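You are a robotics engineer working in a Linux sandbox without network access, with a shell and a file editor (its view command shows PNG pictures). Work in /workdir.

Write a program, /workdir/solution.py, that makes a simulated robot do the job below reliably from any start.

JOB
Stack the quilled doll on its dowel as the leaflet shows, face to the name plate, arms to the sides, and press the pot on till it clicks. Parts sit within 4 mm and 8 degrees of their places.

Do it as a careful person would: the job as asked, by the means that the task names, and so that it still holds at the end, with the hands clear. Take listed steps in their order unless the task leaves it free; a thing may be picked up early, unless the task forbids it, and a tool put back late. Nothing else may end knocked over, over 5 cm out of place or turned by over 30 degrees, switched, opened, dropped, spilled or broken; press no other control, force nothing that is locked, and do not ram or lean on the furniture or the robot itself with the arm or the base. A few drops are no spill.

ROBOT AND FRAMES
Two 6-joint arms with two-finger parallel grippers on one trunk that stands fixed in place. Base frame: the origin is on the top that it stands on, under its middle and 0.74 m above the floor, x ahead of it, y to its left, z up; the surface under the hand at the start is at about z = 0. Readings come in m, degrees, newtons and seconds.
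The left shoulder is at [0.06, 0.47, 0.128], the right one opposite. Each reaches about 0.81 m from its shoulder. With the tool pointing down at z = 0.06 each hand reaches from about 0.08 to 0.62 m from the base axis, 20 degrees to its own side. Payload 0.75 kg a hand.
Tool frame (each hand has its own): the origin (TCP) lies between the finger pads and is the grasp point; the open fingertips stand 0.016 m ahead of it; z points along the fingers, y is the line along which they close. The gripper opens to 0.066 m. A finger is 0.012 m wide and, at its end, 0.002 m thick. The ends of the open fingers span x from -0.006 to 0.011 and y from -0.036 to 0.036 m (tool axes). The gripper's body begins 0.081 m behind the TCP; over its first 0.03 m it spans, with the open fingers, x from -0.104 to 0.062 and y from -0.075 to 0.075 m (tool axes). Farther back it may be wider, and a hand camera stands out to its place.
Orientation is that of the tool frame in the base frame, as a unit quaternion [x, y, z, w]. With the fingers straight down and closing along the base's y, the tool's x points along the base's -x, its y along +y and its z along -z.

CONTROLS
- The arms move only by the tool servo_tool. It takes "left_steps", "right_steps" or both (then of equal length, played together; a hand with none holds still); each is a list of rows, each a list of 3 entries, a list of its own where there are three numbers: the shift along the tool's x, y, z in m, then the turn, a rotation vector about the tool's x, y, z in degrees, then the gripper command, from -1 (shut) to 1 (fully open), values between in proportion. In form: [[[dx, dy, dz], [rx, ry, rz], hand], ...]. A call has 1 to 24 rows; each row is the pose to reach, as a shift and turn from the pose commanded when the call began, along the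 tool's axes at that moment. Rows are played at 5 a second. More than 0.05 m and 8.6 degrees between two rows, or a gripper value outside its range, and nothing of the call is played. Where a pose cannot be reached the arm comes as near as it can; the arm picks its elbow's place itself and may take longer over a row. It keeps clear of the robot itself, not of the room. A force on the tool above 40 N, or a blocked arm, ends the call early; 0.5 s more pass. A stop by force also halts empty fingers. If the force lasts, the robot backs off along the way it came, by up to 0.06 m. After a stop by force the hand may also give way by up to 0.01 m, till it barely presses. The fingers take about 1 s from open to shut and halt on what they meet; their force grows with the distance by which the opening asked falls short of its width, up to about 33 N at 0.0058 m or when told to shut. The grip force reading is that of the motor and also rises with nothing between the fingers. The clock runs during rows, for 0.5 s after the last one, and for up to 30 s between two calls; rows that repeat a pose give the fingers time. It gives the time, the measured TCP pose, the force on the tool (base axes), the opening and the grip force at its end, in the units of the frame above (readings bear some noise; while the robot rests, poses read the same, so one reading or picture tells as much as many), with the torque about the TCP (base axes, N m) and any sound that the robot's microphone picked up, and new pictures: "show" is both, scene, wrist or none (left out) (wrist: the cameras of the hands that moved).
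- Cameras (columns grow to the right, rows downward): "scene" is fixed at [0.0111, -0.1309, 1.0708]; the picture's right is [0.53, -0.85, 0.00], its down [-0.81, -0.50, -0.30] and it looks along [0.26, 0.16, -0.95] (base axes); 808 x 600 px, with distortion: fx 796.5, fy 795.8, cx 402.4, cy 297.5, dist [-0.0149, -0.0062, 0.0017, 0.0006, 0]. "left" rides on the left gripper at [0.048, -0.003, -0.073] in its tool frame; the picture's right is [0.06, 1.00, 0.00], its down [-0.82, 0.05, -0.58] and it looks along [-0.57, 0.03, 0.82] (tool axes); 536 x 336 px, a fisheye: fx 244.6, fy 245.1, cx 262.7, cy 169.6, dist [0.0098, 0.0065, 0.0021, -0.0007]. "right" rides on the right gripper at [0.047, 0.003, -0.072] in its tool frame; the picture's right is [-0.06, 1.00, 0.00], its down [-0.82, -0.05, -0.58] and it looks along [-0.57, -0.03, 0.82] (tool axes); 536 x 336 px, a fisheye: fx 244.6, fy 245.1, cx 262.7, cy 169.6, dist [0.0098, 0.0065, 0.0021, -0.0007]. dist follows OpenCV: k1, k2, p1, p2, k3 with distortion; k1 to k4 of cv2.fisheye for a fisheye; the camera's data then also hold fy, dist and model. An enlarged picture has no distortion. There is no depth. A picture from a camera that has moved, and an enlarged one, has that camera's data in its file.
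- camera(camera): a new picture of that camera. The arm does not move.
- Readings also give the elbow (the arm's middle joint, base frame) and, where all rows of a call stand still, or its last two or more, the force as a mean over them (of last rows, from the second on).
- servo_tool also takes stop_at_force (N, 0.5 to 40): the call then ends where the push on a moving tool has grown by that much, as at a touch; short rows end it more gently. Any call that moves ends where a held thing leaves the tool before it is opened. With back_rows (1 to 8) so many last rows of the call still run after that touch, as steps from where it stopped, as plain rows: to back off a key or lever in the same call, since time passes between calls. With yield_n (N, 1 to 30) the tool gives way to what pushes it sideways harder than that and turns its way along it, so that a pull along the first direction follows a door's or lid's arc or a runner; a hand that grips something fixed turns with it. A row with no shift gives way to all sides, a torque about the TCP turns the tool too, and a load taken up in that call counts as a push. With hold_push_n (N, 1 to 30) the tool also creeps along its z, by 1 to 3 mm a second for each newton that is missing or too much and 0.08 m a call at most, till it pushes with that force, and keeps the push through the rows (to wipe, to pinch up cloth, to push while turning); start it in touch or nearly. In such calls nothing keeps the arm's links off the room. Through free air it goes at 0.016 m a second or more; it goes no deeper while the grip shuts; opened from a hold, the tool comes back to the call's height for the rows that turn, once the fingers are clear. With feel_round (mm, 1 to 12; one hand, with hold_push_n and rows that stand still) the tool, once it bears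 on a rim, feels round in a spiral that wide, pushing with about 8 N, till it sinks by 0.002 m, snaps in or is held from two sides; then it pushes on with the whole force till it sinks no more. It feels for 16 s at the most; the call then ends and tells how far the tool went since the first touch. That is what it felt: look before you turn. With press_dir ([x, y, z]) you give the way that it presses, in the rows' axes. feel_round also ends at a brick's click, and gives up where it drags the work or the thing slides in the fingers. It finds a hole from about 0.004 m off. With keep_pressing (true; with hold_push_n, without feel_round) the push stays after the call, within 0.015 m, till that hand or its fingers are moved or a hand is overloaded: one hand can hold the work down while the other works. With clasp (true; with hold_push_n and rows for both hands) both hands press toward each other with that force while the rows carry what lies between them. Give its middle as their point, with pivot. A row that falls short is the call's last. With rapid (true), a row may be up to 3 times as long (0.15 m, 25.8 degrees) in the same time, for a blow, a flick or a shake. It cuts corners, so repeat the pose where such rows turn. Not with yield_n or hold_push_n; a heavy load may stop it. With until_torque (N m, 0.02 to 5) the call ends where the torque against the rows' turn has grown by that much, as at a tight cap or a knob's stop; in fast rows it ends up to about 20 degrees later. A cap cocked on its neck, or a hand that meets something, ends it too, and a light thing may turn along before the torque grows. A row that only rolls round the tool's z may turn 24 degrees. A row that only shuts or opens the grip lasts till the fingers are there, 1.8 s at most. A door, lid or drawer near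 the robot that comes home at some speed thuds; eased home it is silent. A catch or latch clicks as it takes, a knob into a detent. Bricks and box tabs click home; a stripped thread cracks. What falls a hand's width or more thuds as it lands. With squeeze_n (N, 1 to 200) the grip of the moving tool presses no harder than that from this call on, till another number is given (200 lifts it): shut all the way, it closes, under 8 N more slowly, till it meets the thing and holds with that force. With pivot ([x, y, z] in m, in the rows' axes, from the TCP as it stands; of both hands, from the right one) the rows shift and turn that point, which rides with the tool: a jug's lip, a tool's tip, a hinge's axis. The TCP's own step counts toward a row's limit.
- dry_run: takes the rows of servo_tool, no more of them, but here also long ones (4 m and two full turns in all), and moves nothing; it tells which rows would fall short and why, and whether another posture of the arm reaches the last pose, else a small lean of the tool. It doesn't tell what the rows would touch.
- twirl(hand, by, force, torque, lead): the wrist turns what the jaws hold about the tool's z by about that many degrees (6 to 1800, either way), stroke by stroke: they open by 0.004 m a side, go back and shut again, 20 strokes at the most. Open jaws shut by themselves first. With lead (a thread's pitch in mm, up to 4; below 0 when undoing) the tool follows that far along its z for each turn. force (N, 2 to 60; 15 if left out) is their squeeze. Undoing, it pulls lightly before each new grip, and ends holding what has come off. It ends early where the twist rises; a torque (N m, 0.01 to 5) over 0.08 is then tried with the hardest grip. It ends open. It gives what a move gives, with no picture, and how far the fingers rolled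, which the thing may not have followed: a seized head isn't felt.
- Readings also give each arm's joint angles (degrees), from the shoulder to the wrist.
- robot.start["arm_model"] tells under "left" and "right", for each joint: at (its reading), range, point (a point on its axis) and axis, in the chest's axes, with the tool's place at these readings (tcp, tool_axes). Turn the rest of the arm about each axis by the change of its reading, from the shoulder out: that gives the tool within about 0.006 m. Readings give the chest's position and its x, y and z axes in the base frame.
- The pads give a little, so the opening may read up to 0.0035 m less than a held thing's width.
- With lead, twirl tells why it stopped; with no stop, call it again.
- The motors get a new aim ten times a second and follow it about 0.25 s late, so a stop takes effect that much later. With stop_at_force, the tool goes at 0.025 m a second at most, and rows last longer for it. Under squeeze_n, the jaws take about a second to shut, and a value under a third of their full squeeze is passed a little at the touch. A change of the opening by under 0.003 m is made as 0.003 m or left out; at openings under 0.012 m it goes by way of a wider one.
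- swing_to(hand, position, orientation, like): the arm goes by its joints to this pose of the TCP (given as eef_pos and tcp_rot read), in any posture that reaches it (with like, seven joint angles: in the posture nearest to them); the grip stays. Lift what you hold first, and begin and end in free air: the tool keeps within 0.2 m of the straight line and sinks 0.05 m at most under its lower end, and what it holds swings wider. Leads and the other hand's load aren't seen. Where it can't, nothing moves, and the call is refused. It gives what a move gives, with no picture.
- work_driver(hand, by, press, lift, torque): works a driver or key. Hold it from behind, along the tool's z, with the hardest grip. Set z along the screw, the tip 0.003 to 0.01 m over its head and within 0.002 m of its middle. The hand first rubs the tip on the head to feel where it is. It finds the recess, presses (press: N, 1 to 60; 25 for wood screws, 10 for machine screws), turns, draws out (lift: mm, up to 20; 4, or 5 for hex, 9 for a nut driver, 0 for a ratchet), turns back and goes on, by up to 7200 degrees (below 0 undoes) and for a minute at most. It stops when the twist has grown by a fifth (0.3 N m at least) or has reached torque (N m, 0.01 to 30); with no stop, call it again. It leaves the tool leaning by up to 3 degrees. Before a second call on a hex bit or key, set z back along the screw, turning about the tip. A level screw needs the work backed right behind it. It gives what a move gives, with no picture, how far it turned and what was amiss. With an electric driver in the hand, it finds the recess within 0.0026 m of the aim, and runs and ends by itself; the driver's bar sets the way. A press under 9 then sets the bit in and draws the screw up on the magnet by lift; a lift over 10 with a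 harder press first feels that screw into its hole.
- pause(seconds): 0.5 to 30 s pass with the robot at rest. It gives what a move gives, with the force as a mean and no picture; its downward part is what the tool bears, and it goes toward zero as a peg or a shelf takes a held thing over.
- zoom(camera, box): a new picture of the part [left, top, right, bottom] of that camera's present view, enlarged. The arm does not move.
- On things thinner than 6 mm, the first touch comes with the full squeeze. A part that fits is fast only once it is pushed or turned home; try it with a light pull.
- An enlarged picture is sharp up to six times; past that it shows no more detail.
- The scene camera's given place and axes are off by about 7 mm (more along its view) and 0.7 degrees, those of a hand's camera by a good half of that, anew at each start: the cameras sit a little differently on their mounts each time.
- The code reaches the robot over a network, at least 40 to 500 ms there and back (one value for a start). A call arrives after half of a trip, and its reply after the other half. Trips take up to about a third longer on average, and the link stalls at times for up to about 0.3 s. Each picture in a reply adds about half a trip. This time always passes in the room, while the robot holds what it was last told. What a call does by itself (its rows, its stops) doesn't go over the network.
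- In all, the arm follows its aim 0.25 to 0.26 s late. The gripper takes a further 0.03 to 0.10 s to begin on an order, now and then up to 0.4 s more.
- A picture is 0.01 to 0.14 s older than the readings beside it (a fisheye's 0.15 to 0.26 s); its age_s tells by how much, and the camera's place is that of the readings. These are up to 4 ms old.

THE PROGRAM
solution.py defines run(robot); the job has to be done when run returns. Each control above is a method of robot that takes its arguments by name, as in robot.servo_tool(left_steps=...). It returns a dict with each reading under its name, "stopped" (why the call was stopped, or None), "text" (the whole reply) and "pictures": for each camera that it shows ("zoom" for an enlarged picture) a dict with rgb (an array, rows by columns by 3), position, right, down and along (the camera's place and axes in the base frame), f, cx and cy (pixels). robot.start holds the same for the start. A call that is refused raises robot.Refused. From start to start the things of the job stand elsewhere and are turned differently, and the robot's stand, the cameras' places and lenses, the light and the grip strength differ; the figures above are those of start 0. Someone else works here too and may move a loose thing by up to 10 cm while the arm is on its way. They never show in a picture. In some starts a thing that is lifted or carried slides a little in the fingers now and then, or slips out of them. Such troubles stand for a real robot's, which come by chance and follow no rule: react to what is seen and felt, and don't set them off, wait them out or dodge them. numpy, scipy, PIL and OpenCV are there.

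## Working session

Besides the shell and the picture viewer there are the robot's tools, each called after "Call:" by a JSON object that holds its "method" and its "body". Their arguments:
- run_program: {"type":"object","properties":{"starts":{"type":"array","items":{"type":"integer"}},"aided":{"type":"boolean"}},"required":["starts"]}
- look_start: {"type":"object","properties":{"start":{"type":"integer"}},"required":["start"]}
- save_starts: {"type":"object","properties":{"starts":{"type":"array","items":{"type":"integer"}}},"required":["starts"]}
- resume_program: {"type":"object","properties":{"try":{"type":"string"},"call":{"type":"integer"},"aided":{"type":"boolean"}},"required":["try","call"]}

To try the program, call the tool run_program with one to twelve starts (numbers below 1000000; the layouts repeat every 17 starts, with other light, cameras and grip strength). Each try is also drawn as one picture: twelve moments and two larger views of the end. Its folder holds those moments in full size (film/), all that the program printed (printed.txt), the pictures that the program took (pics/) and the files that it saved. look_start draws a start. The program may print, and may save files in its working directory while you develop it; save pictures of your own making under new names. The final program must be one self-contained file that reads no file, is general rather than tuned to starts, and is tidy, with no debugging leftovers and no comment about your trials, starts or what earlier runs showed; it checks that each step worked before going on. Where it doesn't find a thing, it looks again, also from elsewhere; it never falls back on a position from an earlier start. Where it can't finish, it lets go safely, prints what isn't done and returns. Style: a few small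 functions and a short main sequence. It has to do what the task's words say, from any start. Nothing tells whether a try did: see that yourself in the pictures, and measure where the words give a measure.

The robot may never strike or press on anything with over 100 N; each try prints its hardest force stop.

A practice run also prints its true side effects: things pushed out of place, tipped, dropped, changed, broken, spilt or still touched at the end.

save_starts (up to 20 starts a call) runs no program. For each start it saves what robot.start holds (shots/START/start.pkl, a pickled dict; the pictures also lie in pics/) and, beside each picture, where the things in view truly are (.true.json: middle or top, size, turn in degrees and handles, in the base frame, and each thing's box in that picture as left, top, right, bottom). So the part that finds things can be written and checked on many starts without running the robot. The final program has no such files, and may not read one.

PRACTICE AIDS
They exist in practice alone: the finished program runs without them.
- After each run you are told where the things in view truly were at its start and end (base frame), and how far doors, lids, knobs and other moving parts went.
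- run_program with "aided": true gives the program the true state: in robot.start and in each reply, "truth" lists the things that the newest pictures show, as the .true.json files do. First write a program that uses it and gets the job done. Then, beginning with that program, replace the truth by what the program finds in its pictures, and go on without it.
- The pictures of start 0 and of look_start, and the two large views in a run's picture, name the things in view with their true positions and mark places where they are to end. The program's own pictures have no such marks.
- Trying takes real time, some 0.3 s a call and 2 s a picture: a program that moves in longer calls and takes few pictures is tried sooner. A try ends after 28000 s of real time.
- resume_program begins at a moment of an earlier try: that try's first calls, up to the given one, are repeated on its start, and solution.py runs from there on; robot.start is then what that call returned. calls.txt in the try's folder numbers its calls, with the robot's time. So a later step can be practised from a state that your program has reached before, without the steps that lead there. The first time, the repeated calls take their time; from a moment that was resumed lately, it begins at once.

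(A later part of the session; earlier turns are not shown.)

```bash
cd /workdir && cat src/d_arm.py src/e_calib.py src/f_scene.py
```

```text
# ---------------------------------------------------------------- the arms

UPPER_ARM, FOREARM, HAND_LENGTH = np.array([0.06, 0, 0.3]), 0.3, 0.2
JOINT_RANGE = np.array([(-150, -98, 25, -160, 18, -168), (150, 66, 170, 160, 121, 168)])  # with margins
SAG = np.array([0, 0.55, 0.7, 0, 0, 0])  # degrees that the joints hang below their command
PLAY = np.array([0.26, 0.44, 0.46, 0.1, 0.1, 0.1])  # and that friction holds them back
OPEN = 66 * MM
WIDE = 1.4  # the least enlargement used


def tool_pose(shoulder, joints):
    q = np.moveaxis(joints, -1, 0)
    return (shift(shoulder) @ turn("z", q[0]) @ turn("y", q[1]) @ shift(UPPER_ARM) @ turn("y", q[2])
            @ shift(FOREARM * UP) @ turn("z", q[3]) @ turn("y", q[4]) @ turn("z", q[5]) @ shift(HAND_LENGTH * UP))


def joint_angles(shoulder, T):
    """Joint angles for tool pose(s); a pose beyond reach gives a stretched arm."""
    x, y, z = np.moveaxis(origin(T) - HAND_LENGTH * T[..., :3, 2] - shoulder, -1, 0)
    upper, span = np.linalg.norm(UPPER_ARM), np.sqrt(x * x + y * y + z * z)
    rise, fall = (np.degrees(np.arccos(np.clip((a * a + span * span - b * b) / (2 * a * span), -1, 1)))
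                  for a, b in ((upper, FOREARM), (FOREARM, upper)))
    swing, lean = np.degrees([np.arctan2(y, x), np.arctan2(np.hypot(x, y), z)])
    crank = np.degrees(np.arctan2(UPPER_ARM[0], UPPER_ARM[2]))
    W = turn("y", -lean - fall) @ turn("z", -swing) @ T
    twist, roll = np.degrees([np.arctan2(W[..., 1, 2], W[..., 0, 2]), np.arctan2(W[..., 2, 1], -W[..., 2, 0])])
    return np.stack([swing, lean - rise - crank, rise + fall + crank, twist, tilt_of(W), roll], -1)


def elbow_place(shoulder, joints):
    return origin(shift(shoulder) @ turn("z", joints[..., 0]) @ turn("y", joints[..., 1]) @ shift(UPPER_ARM))


def hand_turn(heading, tilt):
    """Fingers down, the camera's side toward the heading and raised by the tilt."""
    return turn("z", heading) @ turn("y", np.negative(tilt)) @ turn("x", 180)


class Arm:
    """An arm with its gripper and camera. Joint angles are as read; poses are the true ones."""

    def __init__(self, robot, side):
        self.robot, self.side, self.sign = robot, side, 1 if side == "left" else -1
        self.shoulder = np.array([0.06, 0.47 * self.sign, 0.128])
        self.home = shift([0.27, 0.42 * self.sign, 0.25]) @ hand_turn(180, 0)
        self.offsets, self.tool = np.zeros(6), np.eye(4)  # errors of the joints and of the fingers' place
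        self.slack = np.zeros(6)  # how far friction holds each joint back at present
        self.opening, self.part, self.hold = OPEN, None, None  # `hold` is the held part's pose in the hand
        self.read(robot.start)
        self.lens = robot.start["pictures"][side]
        self.mount = self.stated_mount = inverse(self.pose) @ camera_pose(self.lens)
        self.gain = TABLE_RGB / table_colour(self.lens["rgb"][:120, 150:390])

    def read(self, reply, at_rest=False):
        turned = spin(Rotation.from_quat(reply[f"{self.side}_tcp_rot"]).as_rotvec())
        self.joints = joint_angles(self.shoulder, shift(reply[f"{self.side}_eef_pos"]) @ turned)
        self.width, self.reply, self.at_rest = reply[f"{self.side}_width"], reply, at_rest

    def pose_at(self, joints):
        return tool_pose(self.shoulder, joints + self.offsets) @ self.tool

    def joints_for(self, poses):
        return joint_angles(self.shoulder, poses @ inverse(self.tool)) - self.offsets

    @property
    def pose(self):
        return self.pose_at(self.joints)

    def servo(self, steps, **options):
        grip = float(2 * self.opening / OPEN - 1)
        rows = [[origin(T).tolist(), np.degrees(rotvec_of(T)).tolist(), grip] for T in steps]
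        self.read(self.robot.servo_tool(**{f"{self.side}_steps": rows}, **options))

    def follow(self, path, **options):
        """Play up to 24 rows of joint angles, shifted so as to make up for the joints' friction."""
        path = np.array([self.joints, *path]) - SAG + self.slack
        poses, nudged = tool_pose(self.shoulder, path), tool_pose(self.shoulder, path[:, None] + 0.001 * np.eye(6))
        leads = np.zeros((len(path), 3))
        for row in range(1, len(path)):
            J = np.c_[origin(nudged[row]) - origin(poses[row]), rotvec_of(nudged[row] @ inverse(poses[row]))].T / 0.001
            lost, redo = np.zeros(6), np.linalg.pinv(J)[:, :3] @ J[:3]
            for _ in range(12):
                lost = np.clip(self.slack + path[row] - path[row - 1] + redo @ lost, -PLAY, PLAY) - self.slack
            self.slack = self.slack + lost
            leads[row:] += J[:3] @ lost
        self.servo((inverse(poses[0]) @ shift(leads) @ poses)[1:], **options)
        if self.reply["stopped"]:
            self.slack = np.minimum(SAG, PLAY)
            raise Setback(f"the {self.side} arm {self.reply['stopped']}")

    def swing(self, *stations):
        """Go by the joints through the given sets of joint angles."""
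        rows = [self.joints]
        for joints in stations:
            poses = self.pose_at(np.linspace(rows[-1], joints, 21))
            steps = inverse(poses[:-1]) @ poses[1:]
            count = 20 * max(np.linalg.norm(origin(steps), axis=1).max() / 0.03, angle_of(steps).max() / 7.5)
            rows.extend(np.linspace(rows[-1], joints, int(count) + 2)[1:])
        for first in range(1, len(rows), 24):
            self.follow(rows[first:first + 24])

    def line(self, pose, stride=0.025, **options):
        """Go straight to a pose; a turn too small for the wrist to follow is left out."""
        start = self.pose
        way, twist = origin(pose) - origin(start), rotvec_of(pose @ inverse(start))
        twist *= np.linalg.norm(twist) > 0.015
        count = min(int(max(np.linalg.norm(way) / stride, np.linalg.norm(twist) / 0.1)) + 1, 24)
        share = np.linspace(0, 1, count + 1)[1:, None]
        self.follow(self.joints_for(moved_to(spin(share * twist) @ start, origin(start) + share * way)), **options)

    def settle(self, pose, tolerance=0.8 * MM):
        """Go straight to a pose and correct what the soft joints leave over."""
        for _ in range(10):
            self.line(pose, 0.01)
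            if np.linalg.norm(origin(pose) - origin(self.pose)) < tolerance:
                break

    def set_opening(self, opening, **options):
        self.opening = min(opening, OPEN)
        self.servo([np.eye(4)] * 2, **options)

    def photograph(self, zoom=WIDE, middle=(268, 168)):
        if not self.at_rest:
            self.read(self.robot.pause(seconds=0.5), at_rest=True)
        half = np.array([268, 168]) / zoom
        middle = np.clip(middle, half, [536, 336] - half)
        box = np.r_[middle - half, middle + half].astype(int).tolist()
        return self.view_of(self.robot.zoom(camera=self.side, box=box)["pictures"]["zoom"])

    def look_at(self, point, span):
        """An enlarged view of about `span` metres around a point."""
        x, y, z = transform(inverse(self.pose @ self.mount), point)[0]
        off_axis = np.arctan2(np.hypot(x, y), z) * unit(np.array([x, y]))
        zoom = 536 / self.lens["f"] * np.linalg.norm([x, y, z]) / span
        return self.photograph(np.clip(zoom, WIDE, 6), [self.lens["cx"], self.lens["cy"]] + self.lens["f"] * off_axis)

    def true_camera(self, stated):
        return self.pose_at(joint_angles(self.shoulder, stated @ inverse(self.stated_mount))) @ self.mount

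    def view_of(self, picture):
        view = View(picture, self.true_camera(camera_pose(picture)), self.gain)
        for side in (-1, 1):
            view.hide(transform(view.pose @ inverse(self.mount), (FINGER + [0, self.width / 2, 0]) * [1, side, 1]))
        return view


# ---------------------------------------------------------------- calibration

BOARD_TOP = 8 * MM
TIP_CORNERS = np.array([(6.2 * MM, -OPEN / 2, 16 * MM), (6.2 * MM, OPEN / 2, 16 * MM)])


def fingertip_rays(arm, views):
    """Lines of sight to the corners of the open fingertips, which stay dark in every view."""
    light = np.percentile([view.picture["rgb"][..., 1] for view in views], 80, axis=0)
    dark = cv2.resize(light, None, fx=4, fy=4) < 0.62 * np.percentile(light, 65)
    dark = cv2.morphologyEx(np.uint8(dark), cv2.MORPH_OPEN, np.ones((3, 3)))
    borders = cv2.findContours(dark, cv2.RETR_EXTERNAL, cv2.CHAIN_APPROX_NONE)[0]
    rays = views[0].own_rays((np.vstack([b for b in borders if cv2.contourArea(b) > dark.size / 80])[:, 0] - 1.5) / 4)
    x, y, z = rotate(arm.stated_mount, rays).T
    return rays[[np.argmax((x - 0.5 * abs(y)) / z - 9 * (y * side < 0)) for side in (-1, 1)]]


def cork_mask(view):
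    cork = np.uint8(colour_map(cv2.blur(view.rgb, (5, 5)), "cork") > 0.3)
    return cv2.erode(cv2.morphologyEx(cork, cv2.MORPH_OPEN, np.ones((21, 21))), np.ones((7, 7)))


def cork_specks(view):
    """Pixels and descriptions of the specks in the cork."""
    finder = cv2.SIFT_create(1200, contrastThreshold=0.004)
    specks, looks = finder.detectAndCompute(view.picture["rgb"][..., 0].copy(), cork_mask(view))
    return np.reshape([speck.pt for speck in specks], (-1, 2)) - 0.25, looks


def cork_matches(views):
    """Specks that show in two views: the numbers of the views, and the rays in their cameras."""
    uv, looks = zip(*map(cork_specks, views))
    numbers, rays = [], []
    for a, b in combinations([i for i in range(len(views)) if len(uv[i]) > 20], 2):
        near = cdist(views[a].on_level(uv[a], BOARD_TOP), views[b].on_level(uv[b], BOARD_TOP)) < 0.08
        rivals = cv2.BFMatcher().knnMatch(looks[a], looks[b], 2, mask=np.uint8(near))
        pairs = np.array([(uv[a][m[0].queryIdx], uv[b][m[0].trainIdx])
                          for m in rivals if len(m) == 2 and m[0].distance < 0.8 * m[1].distance])
        if len(pairs) >= 12:
            pairs = pairs[cv2.findHomography(pairs[:, 0], pairs[:, 1], cv2.RANSAC, 1.2)[1].ravel() > 0]
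        if len(pairs) >= 12:
            pairs = pairs[::len(pairs) // 30 + 1]
            numbers += [(a, b)] * len(pairs)
            rays.append(np.stack([views[a].own_rays(pairs[:, 0]), views[b].own_rays(pairs[:, 1])], 1))
    if len(rays) < len(views) / 2:
        raise Setback("too little of the cork boards is in view to calibrate the arms")
    return np.array(numbers), np.vstack(rays)


def calibrate(table_views, finger_views):
    """Set the joint offsets and camera mounts for which all views agree; both are given by arm."""
    arms = list(table_views)
    numbers, rays = cork_matches([view for arm in arms for view in table_views[arm]])
    tips = {arm: fingertip_rays(arm, finger_views[arm]) for arm in arms}
    stated = {arm: np.array([camera_pose(view.picture) for view in table_views[arm]]) for arm in arms}

    def misfit(errors):
        for arm, error in zip(arms, errors.reshape(2, -1)):
            arm.offsets = error[:6] * [1.5, 1.5, 1.5, 3, 3, 3]
            arm.mount = arm.stated_mount @ shift(error[6:9] * [3, 3, 7] * MM) @ spin(0.005 * error[9:12])
            arm.tool = shift(1.5 * MM * error[12:])
        cameras = np.vstack([arm.true_camera(stated[arm]) for arm in arms])[numbers]
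        eye, ray = origin(cameras), rotate(cameras, rays[..., None, :])[..., 0, :]
        specks = eye + ray * (BOARD_TOP - eye[..., 2:]) / ray[..., 2:]
        corners = np.ravel([unit(transform(inverse(arm.mount), TIP_CORNERS)) - tips[arm] for arm in arms])
        return np.r_[np.diff(specks[..., :2], axis=1).ravel() / MM, np.tile(np.r_[corners * 400, errors / 2], 20)]

    rough = least_squares(misfit, np.zeros(30), loss="soft_l1", max_nfev=30).x
    if np.median(abs(misfit(least_squares(misfit, rough, loss="cauchy", max_nfev=15).x))) > 1:
        raise Setback("the pictures of the cork boards do not agree")


# ---------------------------------------------------------------- the table and what is on it

PIXEL = 1.5 * MM
PLAN = np.stack(np.meshgrid(np.arange(-0.08, 0.75, PIXEL), np.arange(-0.6, 0.56, PIXEL), 12 * MM), -1)[:, :, 0]
NEAR_TABLE = grid(np.arange(0, 0.32, 0.005), np.arange(-0.5, 0.5, 0.005), [0])[None]


def plan_view(views):
    """The table from straight above: the median of what the views show of each spot."""
    layers = [view.colours_at(PLAN) for view in views]
    usual = np.nanmedian([layer[::8, ::8, 1] for layer in layers] + [0 * PLAN[::8, ::8, 0] + TABLE_RGB[1]], axis=0)
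    layers = np.sort([layer * np.float32(np.nanmedian(usual / (layer[::8, ::8, 1] + 0.001))) for layer in layers], axis=0)
    middle = np.take_along_axis(layers, np.isfinite(layers).sum(0)[None] // 2, 0)[0]
    return np.where(np.isnan(middle), np.float32(TABLE_RGB), middle)


def find_shapes(score, shapes, least):
    """Poses, best first, where a map of the table is high inside one of the blocks and low around it."""
    count = int((np.linalg.norm(shapes[0].half[:2]) + shapes[0].rounding) / PIXEL)
    steps, responses, poses = np.arange(-count - 10, count + 11) * PIXEL, [], []
    for shape in shapes:
        gap = shape.distance(grid(steps, steps, [0])).reshape(len(steps), -1).T
        inside, around = gap <= 0, (gap > 2 * PIXEL) & (gap < 9 * PIXEL)
        responses.append(cv2.filter2D(np.float32(score), -1, inside / inside.sum() - around / around.sum()))
    response = np.max(responses, axis=0)
    while response.max() > least and len(poses) < 3:
        u, v = cv2.minMaxLoc(response)[3]
        poses.append(shift(PLAN[v, u] * [1, 1, 0]) @ shapes[np.argmax([r[v, u] for r in responses])].pose)
        cv2.circle(response, (u, v), int(1.3 * count) + 3, 0, -1)
    return poses


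class Block:
    """A box that stands on its pose's origin, widened all round by `rounding`."""

    def __init__(self, pose, size, rounding=0.0):
        self.pose, self.half, self.rounding = pose, np.array(size) / 2, rounding

    def distance(self, points):
        x, y, z = np.moveaxis(abs(transform(inverse(self.pose), points) - self.half * UP) - self.half, -1, 0)
        beside = np.hypot(np.maximum(x, 0), np.maximum(y, 0)) - self.rounding
        return np.hypot(np.maximum(beside, 0), np.maximum(z, 0))


def post(place, height, radius):
    return Block(shift([*place[:2], 0]), (0, 0, height), radius)


def rectangles(length, width, yaws):
    return [Block(turn("z", yaw), (length, width, 0)) for yaw in yaws]


def blocks_of(part, pose):
    return [Block(pose @ lathe.frame @ shift(lathe.outer[0, 1] * UP), (0, 0, np.ptp(lathe.outer[:, 1])),
                  lathe.outer[:, 0].max() + 2 * MM) for lathe in part.lathes]


class Scene:
    """Where the stand, the leaflet, the boards and the parts are."""

    def __init__(self, arms):
        self.arms, self.stacked, self.loose = arms, [], {}
        self.leaflet, self.boards, self.stand = None, [], turn("z", 180)

    def map(self, views):
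        plan = plan_view(views)
        paper = np.clip(5 * (plan.min(2) - 0.55), 0, 1) * (plan[..., 0] > 0.94 * plan[..., 1])
        ahead = cv2.dilate(paper, np.ones((1, 12)), anchor=(11, 0))
        feet = find_shapes(paper - np.roll(ahead, 10, 1), rectangles(0.015, 0.42, range(-24, 25, 2)), 0.15)
        stands = find_shapes(colour_map(plan, "wood"), rectangles(0.096, 0.096, range(0, 90, 3)), 0.4)
        if not feet or not stands:
            raise Setback("the stand or the leaflet cannot be found")
        self.leaflet = feet[0] @ shift([-0.008, 0, 0])
        self.stand = stands[0] @ turn("z", 90 * round(yaw_of(inverse(stands[0]) @ self.stand) / 90))
        self.boards = find_shapes(colour_map(plan, "cork"), rectangles(0.21, 0.19, range(0, 180, 3)), 0.4)
        plan = self.plan_without_leaflet(views)
        self.loose = {part: self.spots(plan, part) for part in LEAFLET_ORDER[len(self.stacked):]}

    def plan_without_leaflet(self, views):
        sheet = grid([0], np.linspace(-0.215, 0.215, 20), np.linspace(0, 0.31, 20))
        for view in views:
            view.hide(np.vstack(transform(self.leaflet @ turn("y", [29, 34]), sheet)))
        return plan_view(views)

    def spots(self, plan, part):
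        """Likely places of a part in a plan view, away from the robot, the stand and the leaflet."""
        x, y, _ = np.moveaxis(transform(inverse(self.leaflet), PLAN), -1, 0)
        free = (x < 0) | (abs(y) > 0.215) & (x < 0.2)
        for block in self.robot_blocks() + [Block(self.stand, (0.1, 0.1, 1))]:
            free &= block.distance(PLAN) > 0
        score = colour_map(plan, part.colour, 2 * part.radius / PIXEL) * free
        return [shift((part.below + 4 * MM) * UP) @ pose for pose in find_shapes(score, [post((0, 0), 0, part.radius)], 0.2)]

    def seat(self, part):
        return self.stand @ shift(seat_height(part) * UP)

    def robot_blocks(self):
        return ([post((0, 0), 0.12, 0.06), post((0, 0), 1.2, 0.035)]
                + [post(arm.shoulder, height, radius) for arm in self.arms for height, radius in ((0.08, 0.115), (0.2, 0.07))])

    def obstacles(self, arm, but=None):
        """Everything that an arm could run into, save one part."""
        other = next(a for a in self.arms if a is not arm)
        blocks = self.robot_blocks() + [Block(board, (0.212, 0.192, BOARD_TOP)) for board in self.boards]
        blocks += [Block(shift(-UP), (9, 9, 1)), Block(shift([0, -1.09, 0]), (9, 1, 1)),
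                   Block(other.pose @ shift(-0.25 * UP), (0.1, 0.05, 0.27), 0.06),
                   Block(self.stand, (0.102, 0.102, BASE_TOP)), post(origin(self.stand), DOWEL_TOP, 3 * MM),
                   Block(self.leaflet @ turn("y", 28) @ shift([0.09, 0, 0]), (0.18, 0.425, 0.31)),
                   Block(self.leaflet @ shift([0.72, 0, 0]), (1, 9, 1)), Block(self.leaflet @ shift([0.58, 0, 0.33]), (1, 9, 1))]
        for part in self.stacked:
            blocks += blocks_of(part, self.seat(part))
        for part, poses in self.loose.items():
            if poses and part not in (but, arm.part):
                blocks += blocks_of(part, poses[0]) + blocks_of(part, shift(6 * MM * UP) @ poses[0])[:1]
        return blocks
```

```bash
cd /workdir && cat src/g_plan.py src/h_task.py; cat dev/debug.py dev/logtools.py dev/off.py dev/ed.py build.sh
```

```text
# ---------------------------------------------------------------- planning

FINGER_BALLS = np.array([(-2.4, 1, 14.8, 1.5), (5, 1, 14.8, 1.5), (-3, 2, 8, 3.5), (8, 2, 8, 3.5), (-4, 4, -3, 6),
                         (10, 4, -3, 6), (-5, 7, -18, 10), (13, 7, -18, 10), (-7, 13, -38, 16), (15, 13, -38, 16),
                         (0, 18, -62, 27)]) * MM  # x, y, z and radius
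HAND_BALLS = np.array([(0, y, -101, 26) for y in (-60, -30, 0, 30, 60)]
                      + [(53, 0, -80, 17), (35, 0, -105, 22), (-93, 10, -116, 22), (-93, -10, -116, 22),
                         (-65, 0, -124, 28), (0, 0, -135, 38), (0, 0, -175, 46), (0, 0, -210, 50)]) * MM
SIGHT_LINE = unit(np.array([-0.46, 0, 0.89]))  # from the camera past the fingertips, in the hand's axes
HOVER = 40 * MM


def room(arm, joints, blocks, opening, load=None, ample=1.5 * MM):
    """The arm's least gap to the blocks; 1 is ample, which is more for bulkier members."""
    finger = FINGER_BALLS + [0, opening / 2, 0, 0]
    balls = np.vstack([finger, finger * [1, -1, 1, 1], HAND_BALLS])
    if load:
        balls = np.vstack([balls, np.insert(transform(arm.hold, load.points[::len(load.points) // 24]), 3, 4 * MM, 1)])
    poses = arm.pose_at(joints)
    forearm = np.linspace(elbow_place(arm.shoulder, joints), origin(poses @ shift(-HAND_LENGTH * UP)), 6, axis=-2)
    centres, radii = np.concatenate([transform(poses, balls[:, :3]), forearm], -2), np.r_[balls[:, 3], [0.04] * 6]
    gaps = np.min([block.distance(centres.reshape(-1, 3)) for block in blocks], axis=0).reshape(centres.shape[:-1])
    return ((gaps - radii) / (ample + radii / 4)).min(-1)


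def awkwardness(arm, joints, blocks, opening, load=None):
    """Small where there is room and the joints are far from their limits, infinite where it cannot be."""
    leeway = np.minimum(joints - JOINT_RANGE[0], JOINT_RANGE[1] - joints).min(-1)
    cost, within = np.full(leeway.shape, np.inf), leeway > 0
    if within.any():
        gap = room(arm, joints[within], blocks, opening, load)
        cost[within] = np.where(gap > 0, 2 * np.exp(-1.5 * abs(gap)), np.inf)
    return cost + np.exp(-np.maximum(leeway, 0) / 8)


def travel(scene, arm, goal):
    """Take the hand to a pose by the roomiest short way, raising or drawing back the arm as needed."""
    detours = np.array([(0, -back, back - up, 0, 0, 0) for back in (0, 12, 30) for up in (0, 7, 15, 28)])
    blocks, start, end = scene.obstacles(arm), arm.joints, arm.joints_for(goal)

    def leg(a, b):
        gap = room(arm, np.linspace(a, b, int(abs(b - a).max() / 6) + 6), blocks, arm.width, arm.part, 0.02)
        return np.linalg.norm((b - a)[..., :3], axis=-1) / 100 + 8 * np.exp(-3 * gap.min(0))

    out, back = (np.clip(q + detours, np.minimum(q, JOINT_RANGE[0]), np.maximum(q, JOINT_RANGE[1])) for q in (start, end))
    cost = leg(start, out)[:, None] + leg(out[:, None], back) + leg(back, end)
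    i, k = np.unravel_index(cost.argmin(), cost.shape)
    arm.swing(out[i], back[k], end)


def bring(scene, arm, goal):
    """Send the other arm home, then take this one to a pose."""
    for other in scene.arms:
        if other is not arm and np.linalg.norm(origin(other.pose) - origin(other.home)) > 0.03:
            travel(scene, other, other.home)
    travel(scene, arm, goal)


def go_and_face(scene, point, distances, side=UP):
    """Bring the camera that suits best to face a point, as nearly as may be from the given side."""
    heading, tilt, distance = grid(range(0, 360, 15), range(-30, 61, 10), distances).T
    options = []
    for arm in scene.arms:
        blocks = scene.obstacles(arm)
        poses = shift(point) @ hand_turn(heading, tilt) @ shift(-origin(arm.mount) - distance[:, None] * SIGHT_LINE)
        outward = -rotate(poses, SIGHT_LINE)
        sight = point + np.linspace(0.05, min(distances), 12)[:, None, None] * outward
        hidden = np.any([block.distance(sight) < 5 * MM for block in blocks], axis=(0, 1))
        joints = arm.joints_for(poses)
        cost = (awkwardness(arm, joints, blocks, OPEN + 0.02) + 3 * hidden - 4 * outward @ side
                + 3 * distance + abs(joints - arm.joints).max(1) / 1000 - joints[:, 2] / 200)
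        options.append((cost.min(), arm, poses[cost.argmin()]))
    cost, arm, pose = min(options, key=lambda option: option[0])
    if cost == np.inf:
        raise Setback("no camera can get near enough")
    bring(scene, arm, pose)
    return arm


def grips_on(part):
    """Hand poses in the part's frame, by tilt and heading, and whether the fingers fit there."""
    tilt, heading = np.meshgrid(np.arange(-98, 99, 7), np.arange(0, 360, 10), indexing="ij")
    depth = max(17.5 * MM - part.below, 9 * MM)
    pinch = np.stack([(1.3 - 3 * np.clip(tilt / 30, -1, 1)) * MM, 0 * tilt, depth + 0 * tilt], -1)
    grips = hand_turn(heading, tilt) @ shift(-pinch)
    x, y, z = np.moveaxis(transform(inverse(grips), part.points), -1, 0) / MM
    under_finger = (z < 19) & (x > -12 + 0.31 * z) & (x < 16 - 0.41 * z)
    return grips, tilt, (abs(y) * under_finger).max(-1) < part.radius / MM + 0.5


def pick_cost(scene, arm, part, hands):
    """How awkward it is to take up or set down a part with these hand poses."""
    joints = arm.joints_for(np.array([shift(height * UP) @ hands for height in (0, HOVER / 2, HOVER)]))
    return awkwardness(arm, joints, scene.obstacles(arm, part), wide_enough(part)).max(0)


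def wide_enough(part):
    return min(2 * part.radius + 12 * MM, OPEN)


def threading_cost(scene, arm, part, grips):
    """How awkward it is to thread a part on with these grips, and how far it is then left to slide."""
    rises = np.linspace(DOWEL_TOP + part.below + 20 * MM - seat_height(part), 0, 12)
    joints = arm.joints_for(np.array([shift(rise * UP) @ scene.seat(part) @ grips for rise in rises]))
    cost = np.maximum.accumulate(awkwardness(arm, joints, scene.obstacles(arm, part), 2 * part.radius + 8 * MM))
    cost = np.moveaxis(cost, 0, -1) + np.where(rises <= max(rises[0] - 0.07, 0), 25 * rises, np.inf)
    return cost.min(-1), rises[cost.argmin(-1)]


def plan_grip(scene, part, pose):
    """The arm and grip with which the part can be both taken up and threaded on."""
    grips, tilt, fits = grips_on(part)
    options = []
    for arm in scene.arms:
        cost = pick_cost(scene, arm, part, pose @ grips) + np.where(fits, ((tilt - 20) / 60) ** 2, np.inf)
        rows = np.isfinite(cost).any(1)
        if rows.any():
            threading = threading_cost(scene, arm, part, grips[rows])[0]
            cost[rows] += np.min([np.roll(threading, k // 10, 1) for k in range(0, 360, part.period or 10)], axis=0)
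        options.append((cost.min(), arm, grips.reshape(-1, 4, 4)[cost.argmin()]))
    return min(options, key=lambda option: option[0])


# ---------------------------------------------------------------- finding things

SURVEY = [  # for the left hand: its place, its heading as seen from the shoulder, its tilt
    ((0.30, 0.30, 0.24), 30, 15), ((0.20, 0.30, 0.26), 110, 30), ((0.34, 0.32, 0.26), 150, 35),
    ((0.34, 0.18, 0.26), 110, 25), ((0.26, 0.04, 0.25), 150, 30), ((0.18, 0.14, 0.23), 100, 40),
    ((0.20, 0.20, 0.24), -40, 15), ((0.24, 0.24, 0.24), -110, 30)]


def tour(arm):
    """Take the arm over its side of the table and home again, giving a wide view at each stop."""
    for place, heading, tilt in SURVEY:
        place = np.multiply(place, [1, arm.sign, 1])
        x, y, _ = arm.shoulder - place
        arm.swing(arm.joints_for(shift(place) @ hand_turn(np.degrees(np.arctan2(y, x)) + arm.sign * heading, tilt)))
        yield arm.photograph()
    arm.swing(arm.joints_for(arm.home))


def first_survey(scene):
    """Calibrate the arms and their cameras and map the table."""
    wide, cork, fingers = ({arm: [] for arm in scene.arms} for _ in range(3))
    for arm in scene.arms:
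        for view in tour(arm):
            wide[arm].append(view.picture)
            arm.gain *= TABLE_RGB / table_colour(np.array([arm.view_of(p).colours_at(NEAR_TABLE) for p in wide[arm]]))
            fingers[arm].append(arm.photograph(2.3, (263, 135)))
            inward = cv2.distanceTransform(np.pad(cork_mask(arm.view_of(view.picture)), 1), cv2.DIST_L2, 3)
            if inward.max() > 10:
                cork[arm].append(arm.look_at(view.on_level(np.array(cv2.minMaxLoc(inward)[3]), BOARD_TOP), 0.26).picture)
    calibrate({arm: list(map(arm.view_of, wide[arm] + cork[arm])) for arm in scene.arms}, fingers)
    scene.map([arm.view_of(picture) for arm in scene.arms for picture in wide[arm]])


def survey_again(scene):
    bring(scene, scene.arms[0], scene.arms[0].home)
    scene.map([view for arm in scene.arms for view in tour(arm)])


def sight_stand(scene, arm):
    """Measure the stand's pose from where the arm is."""
    view = arm.look_at(origin(scene.stand) + 0.12 * UP, 0.16)
    if arm.part:
        for lathe in arm.part.lathes:
            view.hide(transform(arm.pose @ arm.hold, lathe.surface(1.5 * MM)[0]))
    shape, pose = Stand(seat_height(LEAFLET_ORDER[len(scene.stacked)])), scene.stand
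    pose, share = fit_edges(view, shape, pose, (24, 16, 10, 6), firmness=(1, 1, 1e6, 1e6, 1e6, 1))
    pose, share = fit_edges(view, shape, pose, (5, 4, 3, 3), firmness=(1, 1, 1e6, 300, 300, 1))
    if share < 0.45:
        raise Setback("the stand is not where it was")
    scene.stand = shift(transform(pose, DOWEL_TOP * UP)[0] * [1, 1, 0]) @ turn("z", yaw_of(pose))


def find_name_plate(scene):
    """Look at the stand's sides in turn, and give it the one with the brass plate as its front."""
    plate = grid([BASE_HALF + MM], np.linspace(-0.02, 0.02, 30), np.linspace(0.011, 0.019, 6))
    for _ in range(4):
        arm = go_and_face(scene, transform(scene.stand, plate).mean(0), [0.24, 0.3], unit(scene.stand[:3, 0] + 0.5 * UP))
        points = transform(scene.stand, plate)
        view = arm.look_at(points.mean(0), 0.15)
        strips = points + np.linspace(-4 * MM, 4 * MM, 17)[:, None, None] * scene.stand[:3, 0]
        if colour_map(np.nan_to_num(view.colours_at(strips)), "brass").mean(1).max() > 0.4:
            return
        scene.stand = scene.stand @ turn("z", 90)
    raise Setback("the name plate cannot be found")


def examine(scene, part):
    """Look closely at the places where the part may be, and give its pose."""
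    for guess in scene.loose[part]:
        arm = go_and_face(scene, origin(guess), [0.17, 0.22])
        seen = scene.spots(scene.plan_without_leaflet([arm.photograph()]), part)
        for spot in [guess] + [moved_to(guess, origin(s)) for s in seen]:
            try:
                pose = locate(arm.look_at(origin(spot), 2 * part.extent + 0.05), part, spot)
            except Setback:
                continue
            scene.loose[part] = [pose]
            return pose
    scene.loose[part] = []
    raise Setback(f"the {part.name} cannot be found")


# ---------------------------------------------------------------- handling parts

SQUEEZE = 16


def measure_hold(arm):
    """See how the part sits in the fingers; gives how far that is from what was thought."""
    part, expected = arm.part, arm.hold
    view = arm.look_at(origin(arm.pose @ expected), 2 * part.extent + 0.025)
    if arm.width < 3 * MM:
        raise Setback(f"the {part.name} is not in the fingers")
    hand = view.pose @ inverse(arm.mount)
    arm.hold = inverse(hand) @ locate(view, part, hand @ expected)
    return np.linalg.norm(origin(arm.hold) - origin(expected)), difference(part, expected, arm.hold)


def pick_up(scene, arm, part, pose, grip):
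    bring(scene, arm, shift(HOVER * UP) @ pose @ grip)
    arm.set_opening(wide_enough(part))
    seen = locate(arm.look_at(origin(pose), 2 * part.extent + 0.035), part, pose)
    scene.loose[part] = [seen]
    if np.linalg.norm(origin(seen) - origin(pose)) > 8 * MM or difference(part, pose, seen) > 12:
        raise Setback(f"the {part.name} has been moved")
    arm.settle(shift((part.above + 7 * MM) * UP) @ seen @ grip, 1.5 * MM)
    arm.settle(seen @ grip, MM)
    arm.part, arm.hold = part, inverse(arm.pose) @ seen
    arm.set_opening(0, squeeze_n=SQUEEZE)
    arm.line(shift(HOVER * UP) @ arm.pose, 0.01)
    measure_hold(arm)


def lookout(scene, arm, over):
    """A hand pose near the one over the dowel from which the dowel shows past the part held."""
    across, along, rise = grid(np.linspace(-0.04, 0.04, 5), np.linspace(-0.1, 0.1, 21), [0, 0.015, 0.03]).T
    poses = shift(across[:, None] * over[:3, 1] + along[:, None] * np.cross(UP, over[:3, 1]) + rise[:, None] * UP) @ over
    view = arm.photograph()
    for lathe in arm.part.lathes:
        view.hide(transform(arm.pose @ arm.hold, lathe.surface(1.5 * MM)[0]))
    free = np.minimum(cv2.distanceTransform(np.uint8(np.pad(view.clear[90:-90, 20:-20], [(90, 90), (20, 20)])), cv2.DIST_L2, 3) / 25, 1)
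    dowel = grid([0], [0], np.linspace(DOWEL_TOP - 0.035, DOWEL_TOP, 24))
    marks = transform(scene.stand, np.vstack([dowel, grid([-0.048, 0, 0.048], [-0.048, 0, 0.048], [BASE_TOP])]))
    shows = sample(free, view.project(transform(arm.pose @ inverse(poses), marks)), 0).mean(1)
    cost = awkwardness(arm, arm.joints_for(poses), scene.obstacles(arm), arm.width, arm.part)
    return poses[np.argmin(np.minimum(cost, 99) / 4 - 4 * shows + 5 * np.linalg.norm(origin(poses) - origin(over), axis=1))]


def thread_on(scene, arm):
    """Guide the part held over the tip of the dowel and down it."""
    part = arm.part

    def hand_at(height):
        upright = scene.stand @ shift(height * UP) @ turn("z", twist)
        return upright @ inverse(arm.hold)

    twists = np.arange(0, 360, part.period or 10)
    cost, rises = threading_cost(scene, arm, part, turn("z", twists) @ inverse(arm.hold))
    if cost.min() == np.inf:
        raise Setback(f"the {part.name} sits awkwardly in the fingers")
    twist, tip = twists[cost.argmin()], DOWEL_TOP + part.below
    travel(scene, arm, lookout(scene, arm, hand_at(tip + 18 * MM)))
    measure_hold(arm)
    sight_stand(scene, arm)
    arm.settle(hand_at(tip + 14 * MM), 1.5 * MM)
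    measure_hold(arm)
    arm.settle(hand_at(tip + 2.5 * MM), 0.7 * MM)
    for depth in (2, 7):
        arm.line(hand_at(tip - depth * MM), 2 * MM)
    moved, turned = measure_hold(arm)
    if origin(arm.pose @ arm.hold)[2] > tip - 4 * MM or turned > 12:
        raise Setback(f"the {part.name} did not go on the dowel")
    lowest = seat_height(part) + rises[cost.argmin()] + MM
    if part is POT:
        arm.set_opening(0, squeeze_n=200)
        for height in np.arange(tip - 8 * MM, lowest - 14 * MM, -2 * MM):
            arm.line(hand_at(height), MM)
            if "click" in arm.reply["text"]:
                break
    else:
        for height in np.linspace(tip - 7 * MM, lowest, int((tip - lowest) / 0.015) + 2)[1:]:
            arm.line(hand_at(height), 5 * MM)
    arm.set_opening(2 * part.radius + 8 * MM)
    arm.part = None
    del scene.loose[part]
    scene.stacked.append(part)
    arm.line(hand_at(tip + 25 * MM), 0.015)
    scene.last = locate(arm.look_at(origin(scene.seat(part)), 2 * part.extent + 0.04), part, scene.seat(part))


def run(robot):
    scene = Scene([Arm(robot, "left"), Arm(robot, "right")])
    for arm in scene.arms:
        arm.line(arm.home)
    first_survey(scene)
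    find_name_plate(scene)
    for part in LEAFLET_ORDER:
        pose = examine(scene, part)
        cost, arm, grip = plan_grip(scene, part, pose)
        pick_up(scene, arm, part, pose, grip)
        thread_on(scene, arm)


import traceback
DBG = {'n': 0, 'TH': {}, 'calls': 0, 'scene': None, 'ims': [], 'fits': []}
def bgr(rgb): return np.clip(np.nan_to_num(rgb)[:, :, ::-1] * 255, 0, 255).astype(np.uint8).copy()
def fmt(T): return '(%.1f %.1f %.1f) t%.1f y%.1f' % (*(origin(T) * 1000), tilt_of(T), yaw_of(T))
def tru(name):
    t = DBG['TH'].get(name); return '' if not t else '%s t%s y%.0f' % (np.round(np.array(t['centre']) * 1000).astype(int), t['tilt'], wrap(t['yaw'] - 90))
def overlay(view, shape, T, tag):
    im = bgr(view.rgb * (0.7 + 0.3 * view.clear[..., None]) + 0.12 * (1 - view.clear[..., None]) * [1, 0, 0])
    if T is not None:
        for u in view.project(transform(T, shape.outline(origin(inverse(T) @ view.pose))[0])): cv2.circle(im, tuple(np.int32(np.clip(u, -999, 9999) * 16)), 16, (0, 255, 0), -1, cv2.LINE_AA, 4)
    cv2.imwrite('o_%04d_%s.jpg' % (DBG['calls'], tag.replace(' ', '_')), im)
def keepfit(kind, view, *a):
    p = dict(view.picture); p['rgb'] = cv2.imencode('.jpg', p['rgb'][:, :, ::-1], [1, 96, cv2.IMWRITE_JPEG_SAMPLING_FACTOR, cv2.IMWRITE_JPEG_SAMPLING_FACTOR_444])[1]
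    with open('fits.pkl', 'ab') as f: pickle.dump((DBG['calls'], kind, p, view.pose, view.rgb.mean((0, 1)) / view.picture['rgb'].mean((0, 1)), cv2.imencode('.png', np.uint8(view.clear))[1], a), f)
def hook(name, after=None, owner=None):
    f = getattr(owner, name) if owner else globals().get(name)
    if f is None: return
    def g(*a, **k):
        try: r = f(*a, **k)
        except Setback as e:
            if not getattr(e, 'told', 0): log(DBG['calls'], '!!', name, e); e.told = 1
            if name == 'locate': overlay(a[0], None, None, 'FAIL ' + a[1].name); keepfit('part', a[0], LEAFLET_ORDER.index(a[1]), a[2], None)
            raise
        if after: after(r, *a, **k)
        return r
    setattr(owner, name, g) if owner else globals().__setitem__(name, g)
def _loc(r, view, part, guess, *a, **k):
    who = [f.name for f in traceback.extract_stack() if f.name not in ('g', '_loc')][-1]; keepfit('part', view, LEAFLET_ORDER.index(part), guess, r)
    overlay(view, part, r, who + ' ' + part.name); log(DBG['calls'], ' ', who, fmt(r), 'share %.2f' % fit_edges(view, part, r, (2,))[1], tru(TRUE[part]))
def _fit(r, view, shape, pose, *a, **k):
    if isinstance(shape, Stand): DBG['stand'] = (view, shape, *r)
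def _stand(r, scene, arm, *a):
    view, shape, T, share = DBG['stand']; overlay(view, shape, T, 'stand'); keepfit('stand', view, len(scene.stacked), T); log(DBG['calls'], '  stand', fmt(scene.stand), 'tilt %.1f share %.2f' % (tilt_of(T), share), tru('doll stand'))
def _map(r, scene, views):
    DBG['scene'] = scene; cv2.imwrite('o_%04d_plan.jpg' % DBG['calls'], bgr(plan_view(views)))
    log(DBG['calls'], 'map leaflet', fmt(scene.leaflet), 'stand', fmt(scene.stand), {p.colour: [(origin(T)[:2] * 1000).astype(int).tolist() for T in l] for p, l in scene.loose.items()})
def _cal(r, views, *a):
    for arm in views: log('cal', arm.offsets.round(1), (origin(inverse(arm.stated_mount) @ arm.mount) * 1000).round(1), (origin(arm.tool) * 1000).round(1))
def _plan(r, scene, part, pose, *a):
    g = r[2]; log(DBG['calls'], 'PLAN', part.name, 'cost %.2f' % r[0], r[1].side, 'tilt %.0f' % np.degrees(np.arctan2(g[2, 0], -g[2, 2])), 'heading %.0f' % wrap(yaw_of(g) + 180), r[1].joints_for(pose @ g).round())
    with open('scenes.pkl', 'ab') as f: pickle.dump((LEAFLET_ORDER.index(part), pose, scene.stand, scene.leaflet, scene.boards, {LEAFLET_ORDER.index(p): l for p, l in scene.loose.items()}), f)
def _line(r, arm, pose, *a, **k):
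    if VERBOSE: log(DBG['calls'], '     line z%.1f err' % (origin(pose)[2] * 1000), ((origin(arm.pose) - origin(pose)) * 1000).round(1), 'F', arm.reply[arm.side + '_wrist_force'], arm.width)
hook('locate', _loc); hook('fit_edges', _fit); hook('sight_stand', _stand); hook('map', _map, Scene); hook('calibrate', _cal); hook('plan_grip', _plan); hook('line', _line, Arm)
hook('measure_hold', lambda r, arm: log('      hold', (origin(arm.hold) * 1000).round(1), 'axis', np.degrees(np.arcsin(arm.hold[:2, 2])).round(1), 'w', arm.width, arm.reply[arm.side + '_gripper_force']))
for _n in ('examine', 'pick_up', 'thread_on', 'find_name_plate', 'travel', 'go_and_face', 'set_down', 'add_part', 'check_seated', 'press_home'): hook(_n)
VERBOSE = True
_run = run
def run(robot):
    class Spy:
        def __getattr__(s, name):
            f = getattr(robot, name)
            if name in ('start', 'Refused'): return f
            def g(**k):
                r = f(**k); DBG['calls'] += 1; DBG['TH'].update(things(r))
                extra = [l for l in r['text'].split('\n') if not l.startswith(('left_', 'right_', 'time_s', 'chest')) and name != 'zoom']
                if extra: log(DBG['calls'], '   TEXT', extra)
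                return r
            return g
    DBG['TH'].update(things(robot.start)); t = time.time()
    try: _run(Spy())
    except Exception: log(traceback.format_exc()[-1500:]); print('EXC')
    log('real time %.0f cpu %.0f' % (time.time() - t, time.process_time()))


import pickle, time, os
np.set_printoptions(precision=4, suppress=True, linewidth=170)
def log(*a):
    with open('log.txt', 'a') as f: print(*a, file=f)
def things(r):
    t = r.get('truth', []); t = t if isinstance(t, list) else t['things']
    return {(x['name'] + (str(int(round(x['size'][0] * 1000))) if x['name'] == 'skirt coil' else '')): x for x in t}
TRUE = dict(zip(LEAFLET_ORDER, ['skirt coil56', 'skirt coil51', 'skirt coil46', 'skirt coil41', 'skirt coil36', 'skirt coil31', 'belt coil', 'bodice coil', 'pair of arms', 'necklace coil', 'doll head', 'head pad coil', 'water pot']))
import sys,glob; sys.path[:0]=['/workdir']
exec(compile(''.join(open(f).read() for f in sorted(glob.glob('/workdir/src/*.py'))+['/workdir/dev/logtools.py']),'all','exec'))
from mont import mont
class Fake: pass
def load_survey(run):
    d=f'/workdir/runs/{run}/'
    if not os.path.exists(d+'survey.pkl'):
        L=pickle.load(open(d+'log.pkl','rb')); out={'start':L[0][1]}; TH={}
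        for t,r in L:
            if isinstance(r,dict): TH.update(things(r))
        out['start']['truth']=list(TH.values())
        for s in('left','right'): out[s]=[r['pictures']['zoom'] for t,r in L if t=='survey'+s]
        pickle.dump(out,open(d+'survey.pkl','wb'))
    out=pickle.load(open(d+'survey.pkl','rb')); r=Fake(); r.start=out['start']
    return {Arm(r,s):out[s] for s in('left','right')},things(r.start)
def bgr(rgb): return np.clip(np.nan_to_num(rgb)[:,:,::-1]*255,0,255).astype(np.uint8).copy()
def calibrated(run,verbose=False):
    shots,TH=load_survey(run); out=pickle.load(open(f'/workdir/runs/{run}/survey.pkl','rb')); f=f'/workdir/runs/{run}/cal.pkl'
    for a in shots: a.gain=TABLE_RGB/table_colour(np.array([a.view_of(p).colours_at(NEAR_TABLE) for p in shots[a]]))*a.gain
    if verbose or not os.path.exists(f):
        calibrate({a:[a.view_of(p) for p in shots[a]+out.get(a.side+'cork',[])] for a in shots},{a:[a.view_of(p) for p in out.get(a.side+'tips',shots[a])] for a in shots})
        pickle.dump([(a.offsets,a.mount) for a in shots],open(f,'wb'))
    for a,c in zip(shots,pickle.load(open(f,'rb'))): a.offsets,a.mount=c
    return list(shots),[a.view_of(p) for a in shots for p in shots[a]],TH
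def ed(f,*pairs):
    p='/workdir/'+(f if '/' in f else 'src/'+f+'.py'); s=open(p).read()
    for a,b in zip(pairs[::2],pairs[1::2]):
        if isinstance(a,tuple):
            i=s.index(a[0]); j=s.index(a[1],i+1) if a[1] else len(s); s=s[:i]+b+s[j:]
        else:
            assert s.count(a)==1,(f,s.count(a),a); s=s.replace(a,b)
    open(p,'w').write(s)
#!/bin/sh
# build.sh [dev]
cd /workdir; if [ "$1" = dev ]; then cat src/*.py dev/logtools.py dev/debug.py > solution.py; else cat src/*.py > solution.py; fi
python -c "exec(open('/workdir/solution.py').read())"
```

```bash
cd /workdir && ls runs runs/014_start13 | head -100; grep -v "joints allow" runs/014_start13/log.txt | tail -30 | cut -c1-260
```

```text
runs:
002_start1
003_start2
004_start5
005_start13
006_start13
006_start7
007_start0
007_start14
008_start12
008_start6
009_start12
010_start13
011_start12
011_start13
012_start6
013_start12
013_start16
013_start2
014_start13

runs/014_start13:
calls.txt
film
film.png
fits.pkl
log.txt
o_0084_plan.jpg
o_0092_examine_red_skirt_coil.jpg
o_0096_pick_up_red_skirt_coil.jpg
o_0102_measure_hold_red_skirt_coil.jpg
o_0107_measure_hold_red_skirt_coil.jpg
o_0108_stand.jpg
o_0113_measure_hold_red_skirt_coil.jpg
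o_0123_measure_hold_red_skirt_coil.jpg
o_0138_thread_on_red_skirt_coil.jpg
o_0142_examine_yellow_skirt_coil.jpg
o_0146_pick_up_yellow_skirt_coil.jpg
o_0152_measure_hold_yellow_skirt_coil.jpg
o_0157_measure_hold_yellow_skirt_coil.jpg
o_0158_stand.jpg
o_0162_measure_hold_yellow_skirt_coil.jpg
o_0175_measure_hold_yellow_skirt_coil.jpg
o_0188_thread_on_yellow_skirt_coil.jpg
o_0192_examine_teal_skirt_coil.jpg
o_0197_pick_up_teal_skirt_coil.jpg
pics
printed.txt
scenes.pkl
solution.py
200      line z15.0 err [-0.4 -0.6  2.2] F [-2.3, 0.0, 16.8] 0.0592
201      line z15.0 err [ 0.1 -2.   2.3] F [-4.8, 2.4, 26.7] 0.0592
202 !! line the left arm stopped in row 1 (left hand): the force on the tool passed its limit at 40 N (the readings are from after the stop); the commanded pose is now the measured one
Traceback (most recent call last):
  File "solution.py", line 1182, in run
    try: _run(Spy())
         ~~~~^^^^^^^
  File "solution.py", line 1108, in run
    pick_up(scene, arm, part, pose, grip)
    ~~~~~~~^^^^^^^^^^^^^^^^^^^^^^^^^^^^^^
  File "solution.py", line 1140, in g
    try: r = f(*a, **k)
             ~^^^^^^^^^
  File "solution.py", line 1035, in pick_up
    arm.settle(seen @ grip, MM)
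    ~~~~~~~~~~^^^^^^^^^^^^^^^^^
  File "solution.py", line 584, in settle
    self.line(pose, 0.01)
    ~~~~~~~~~^^^^^^^^^^^^
  File "solution.py", line 1140, in g
    try: r = f(*a, **k)
             ~^^^^^^^^^
  File "solution.py", line 579, in line
    self.follow(self.joints_for(moved_to(spin(share * twist) @ start, origin(start) + share * way)), **options)
    ~~~~~~~~~~~^^^^^^^^^^^^^^^^^^^^^^^^^^^^^^^^^^^^^^^^^^^^^^^^^^^^^^^^^^^^^^^^^^^^^^^^^^^^^^^^^^^^^^^^^^^^^^^^
  File "solution.py", line 559, in follow
    raise Setback(f"the {self.side} arm {self.reply['stopped']}")
<run_path>.Setback: the left arm stopped in row 1 (left hand): the force on the tool passed its limit at 40 N (the readings are from after the stop); the commanded pose is now the measured one

real time 436 cpu 31
```

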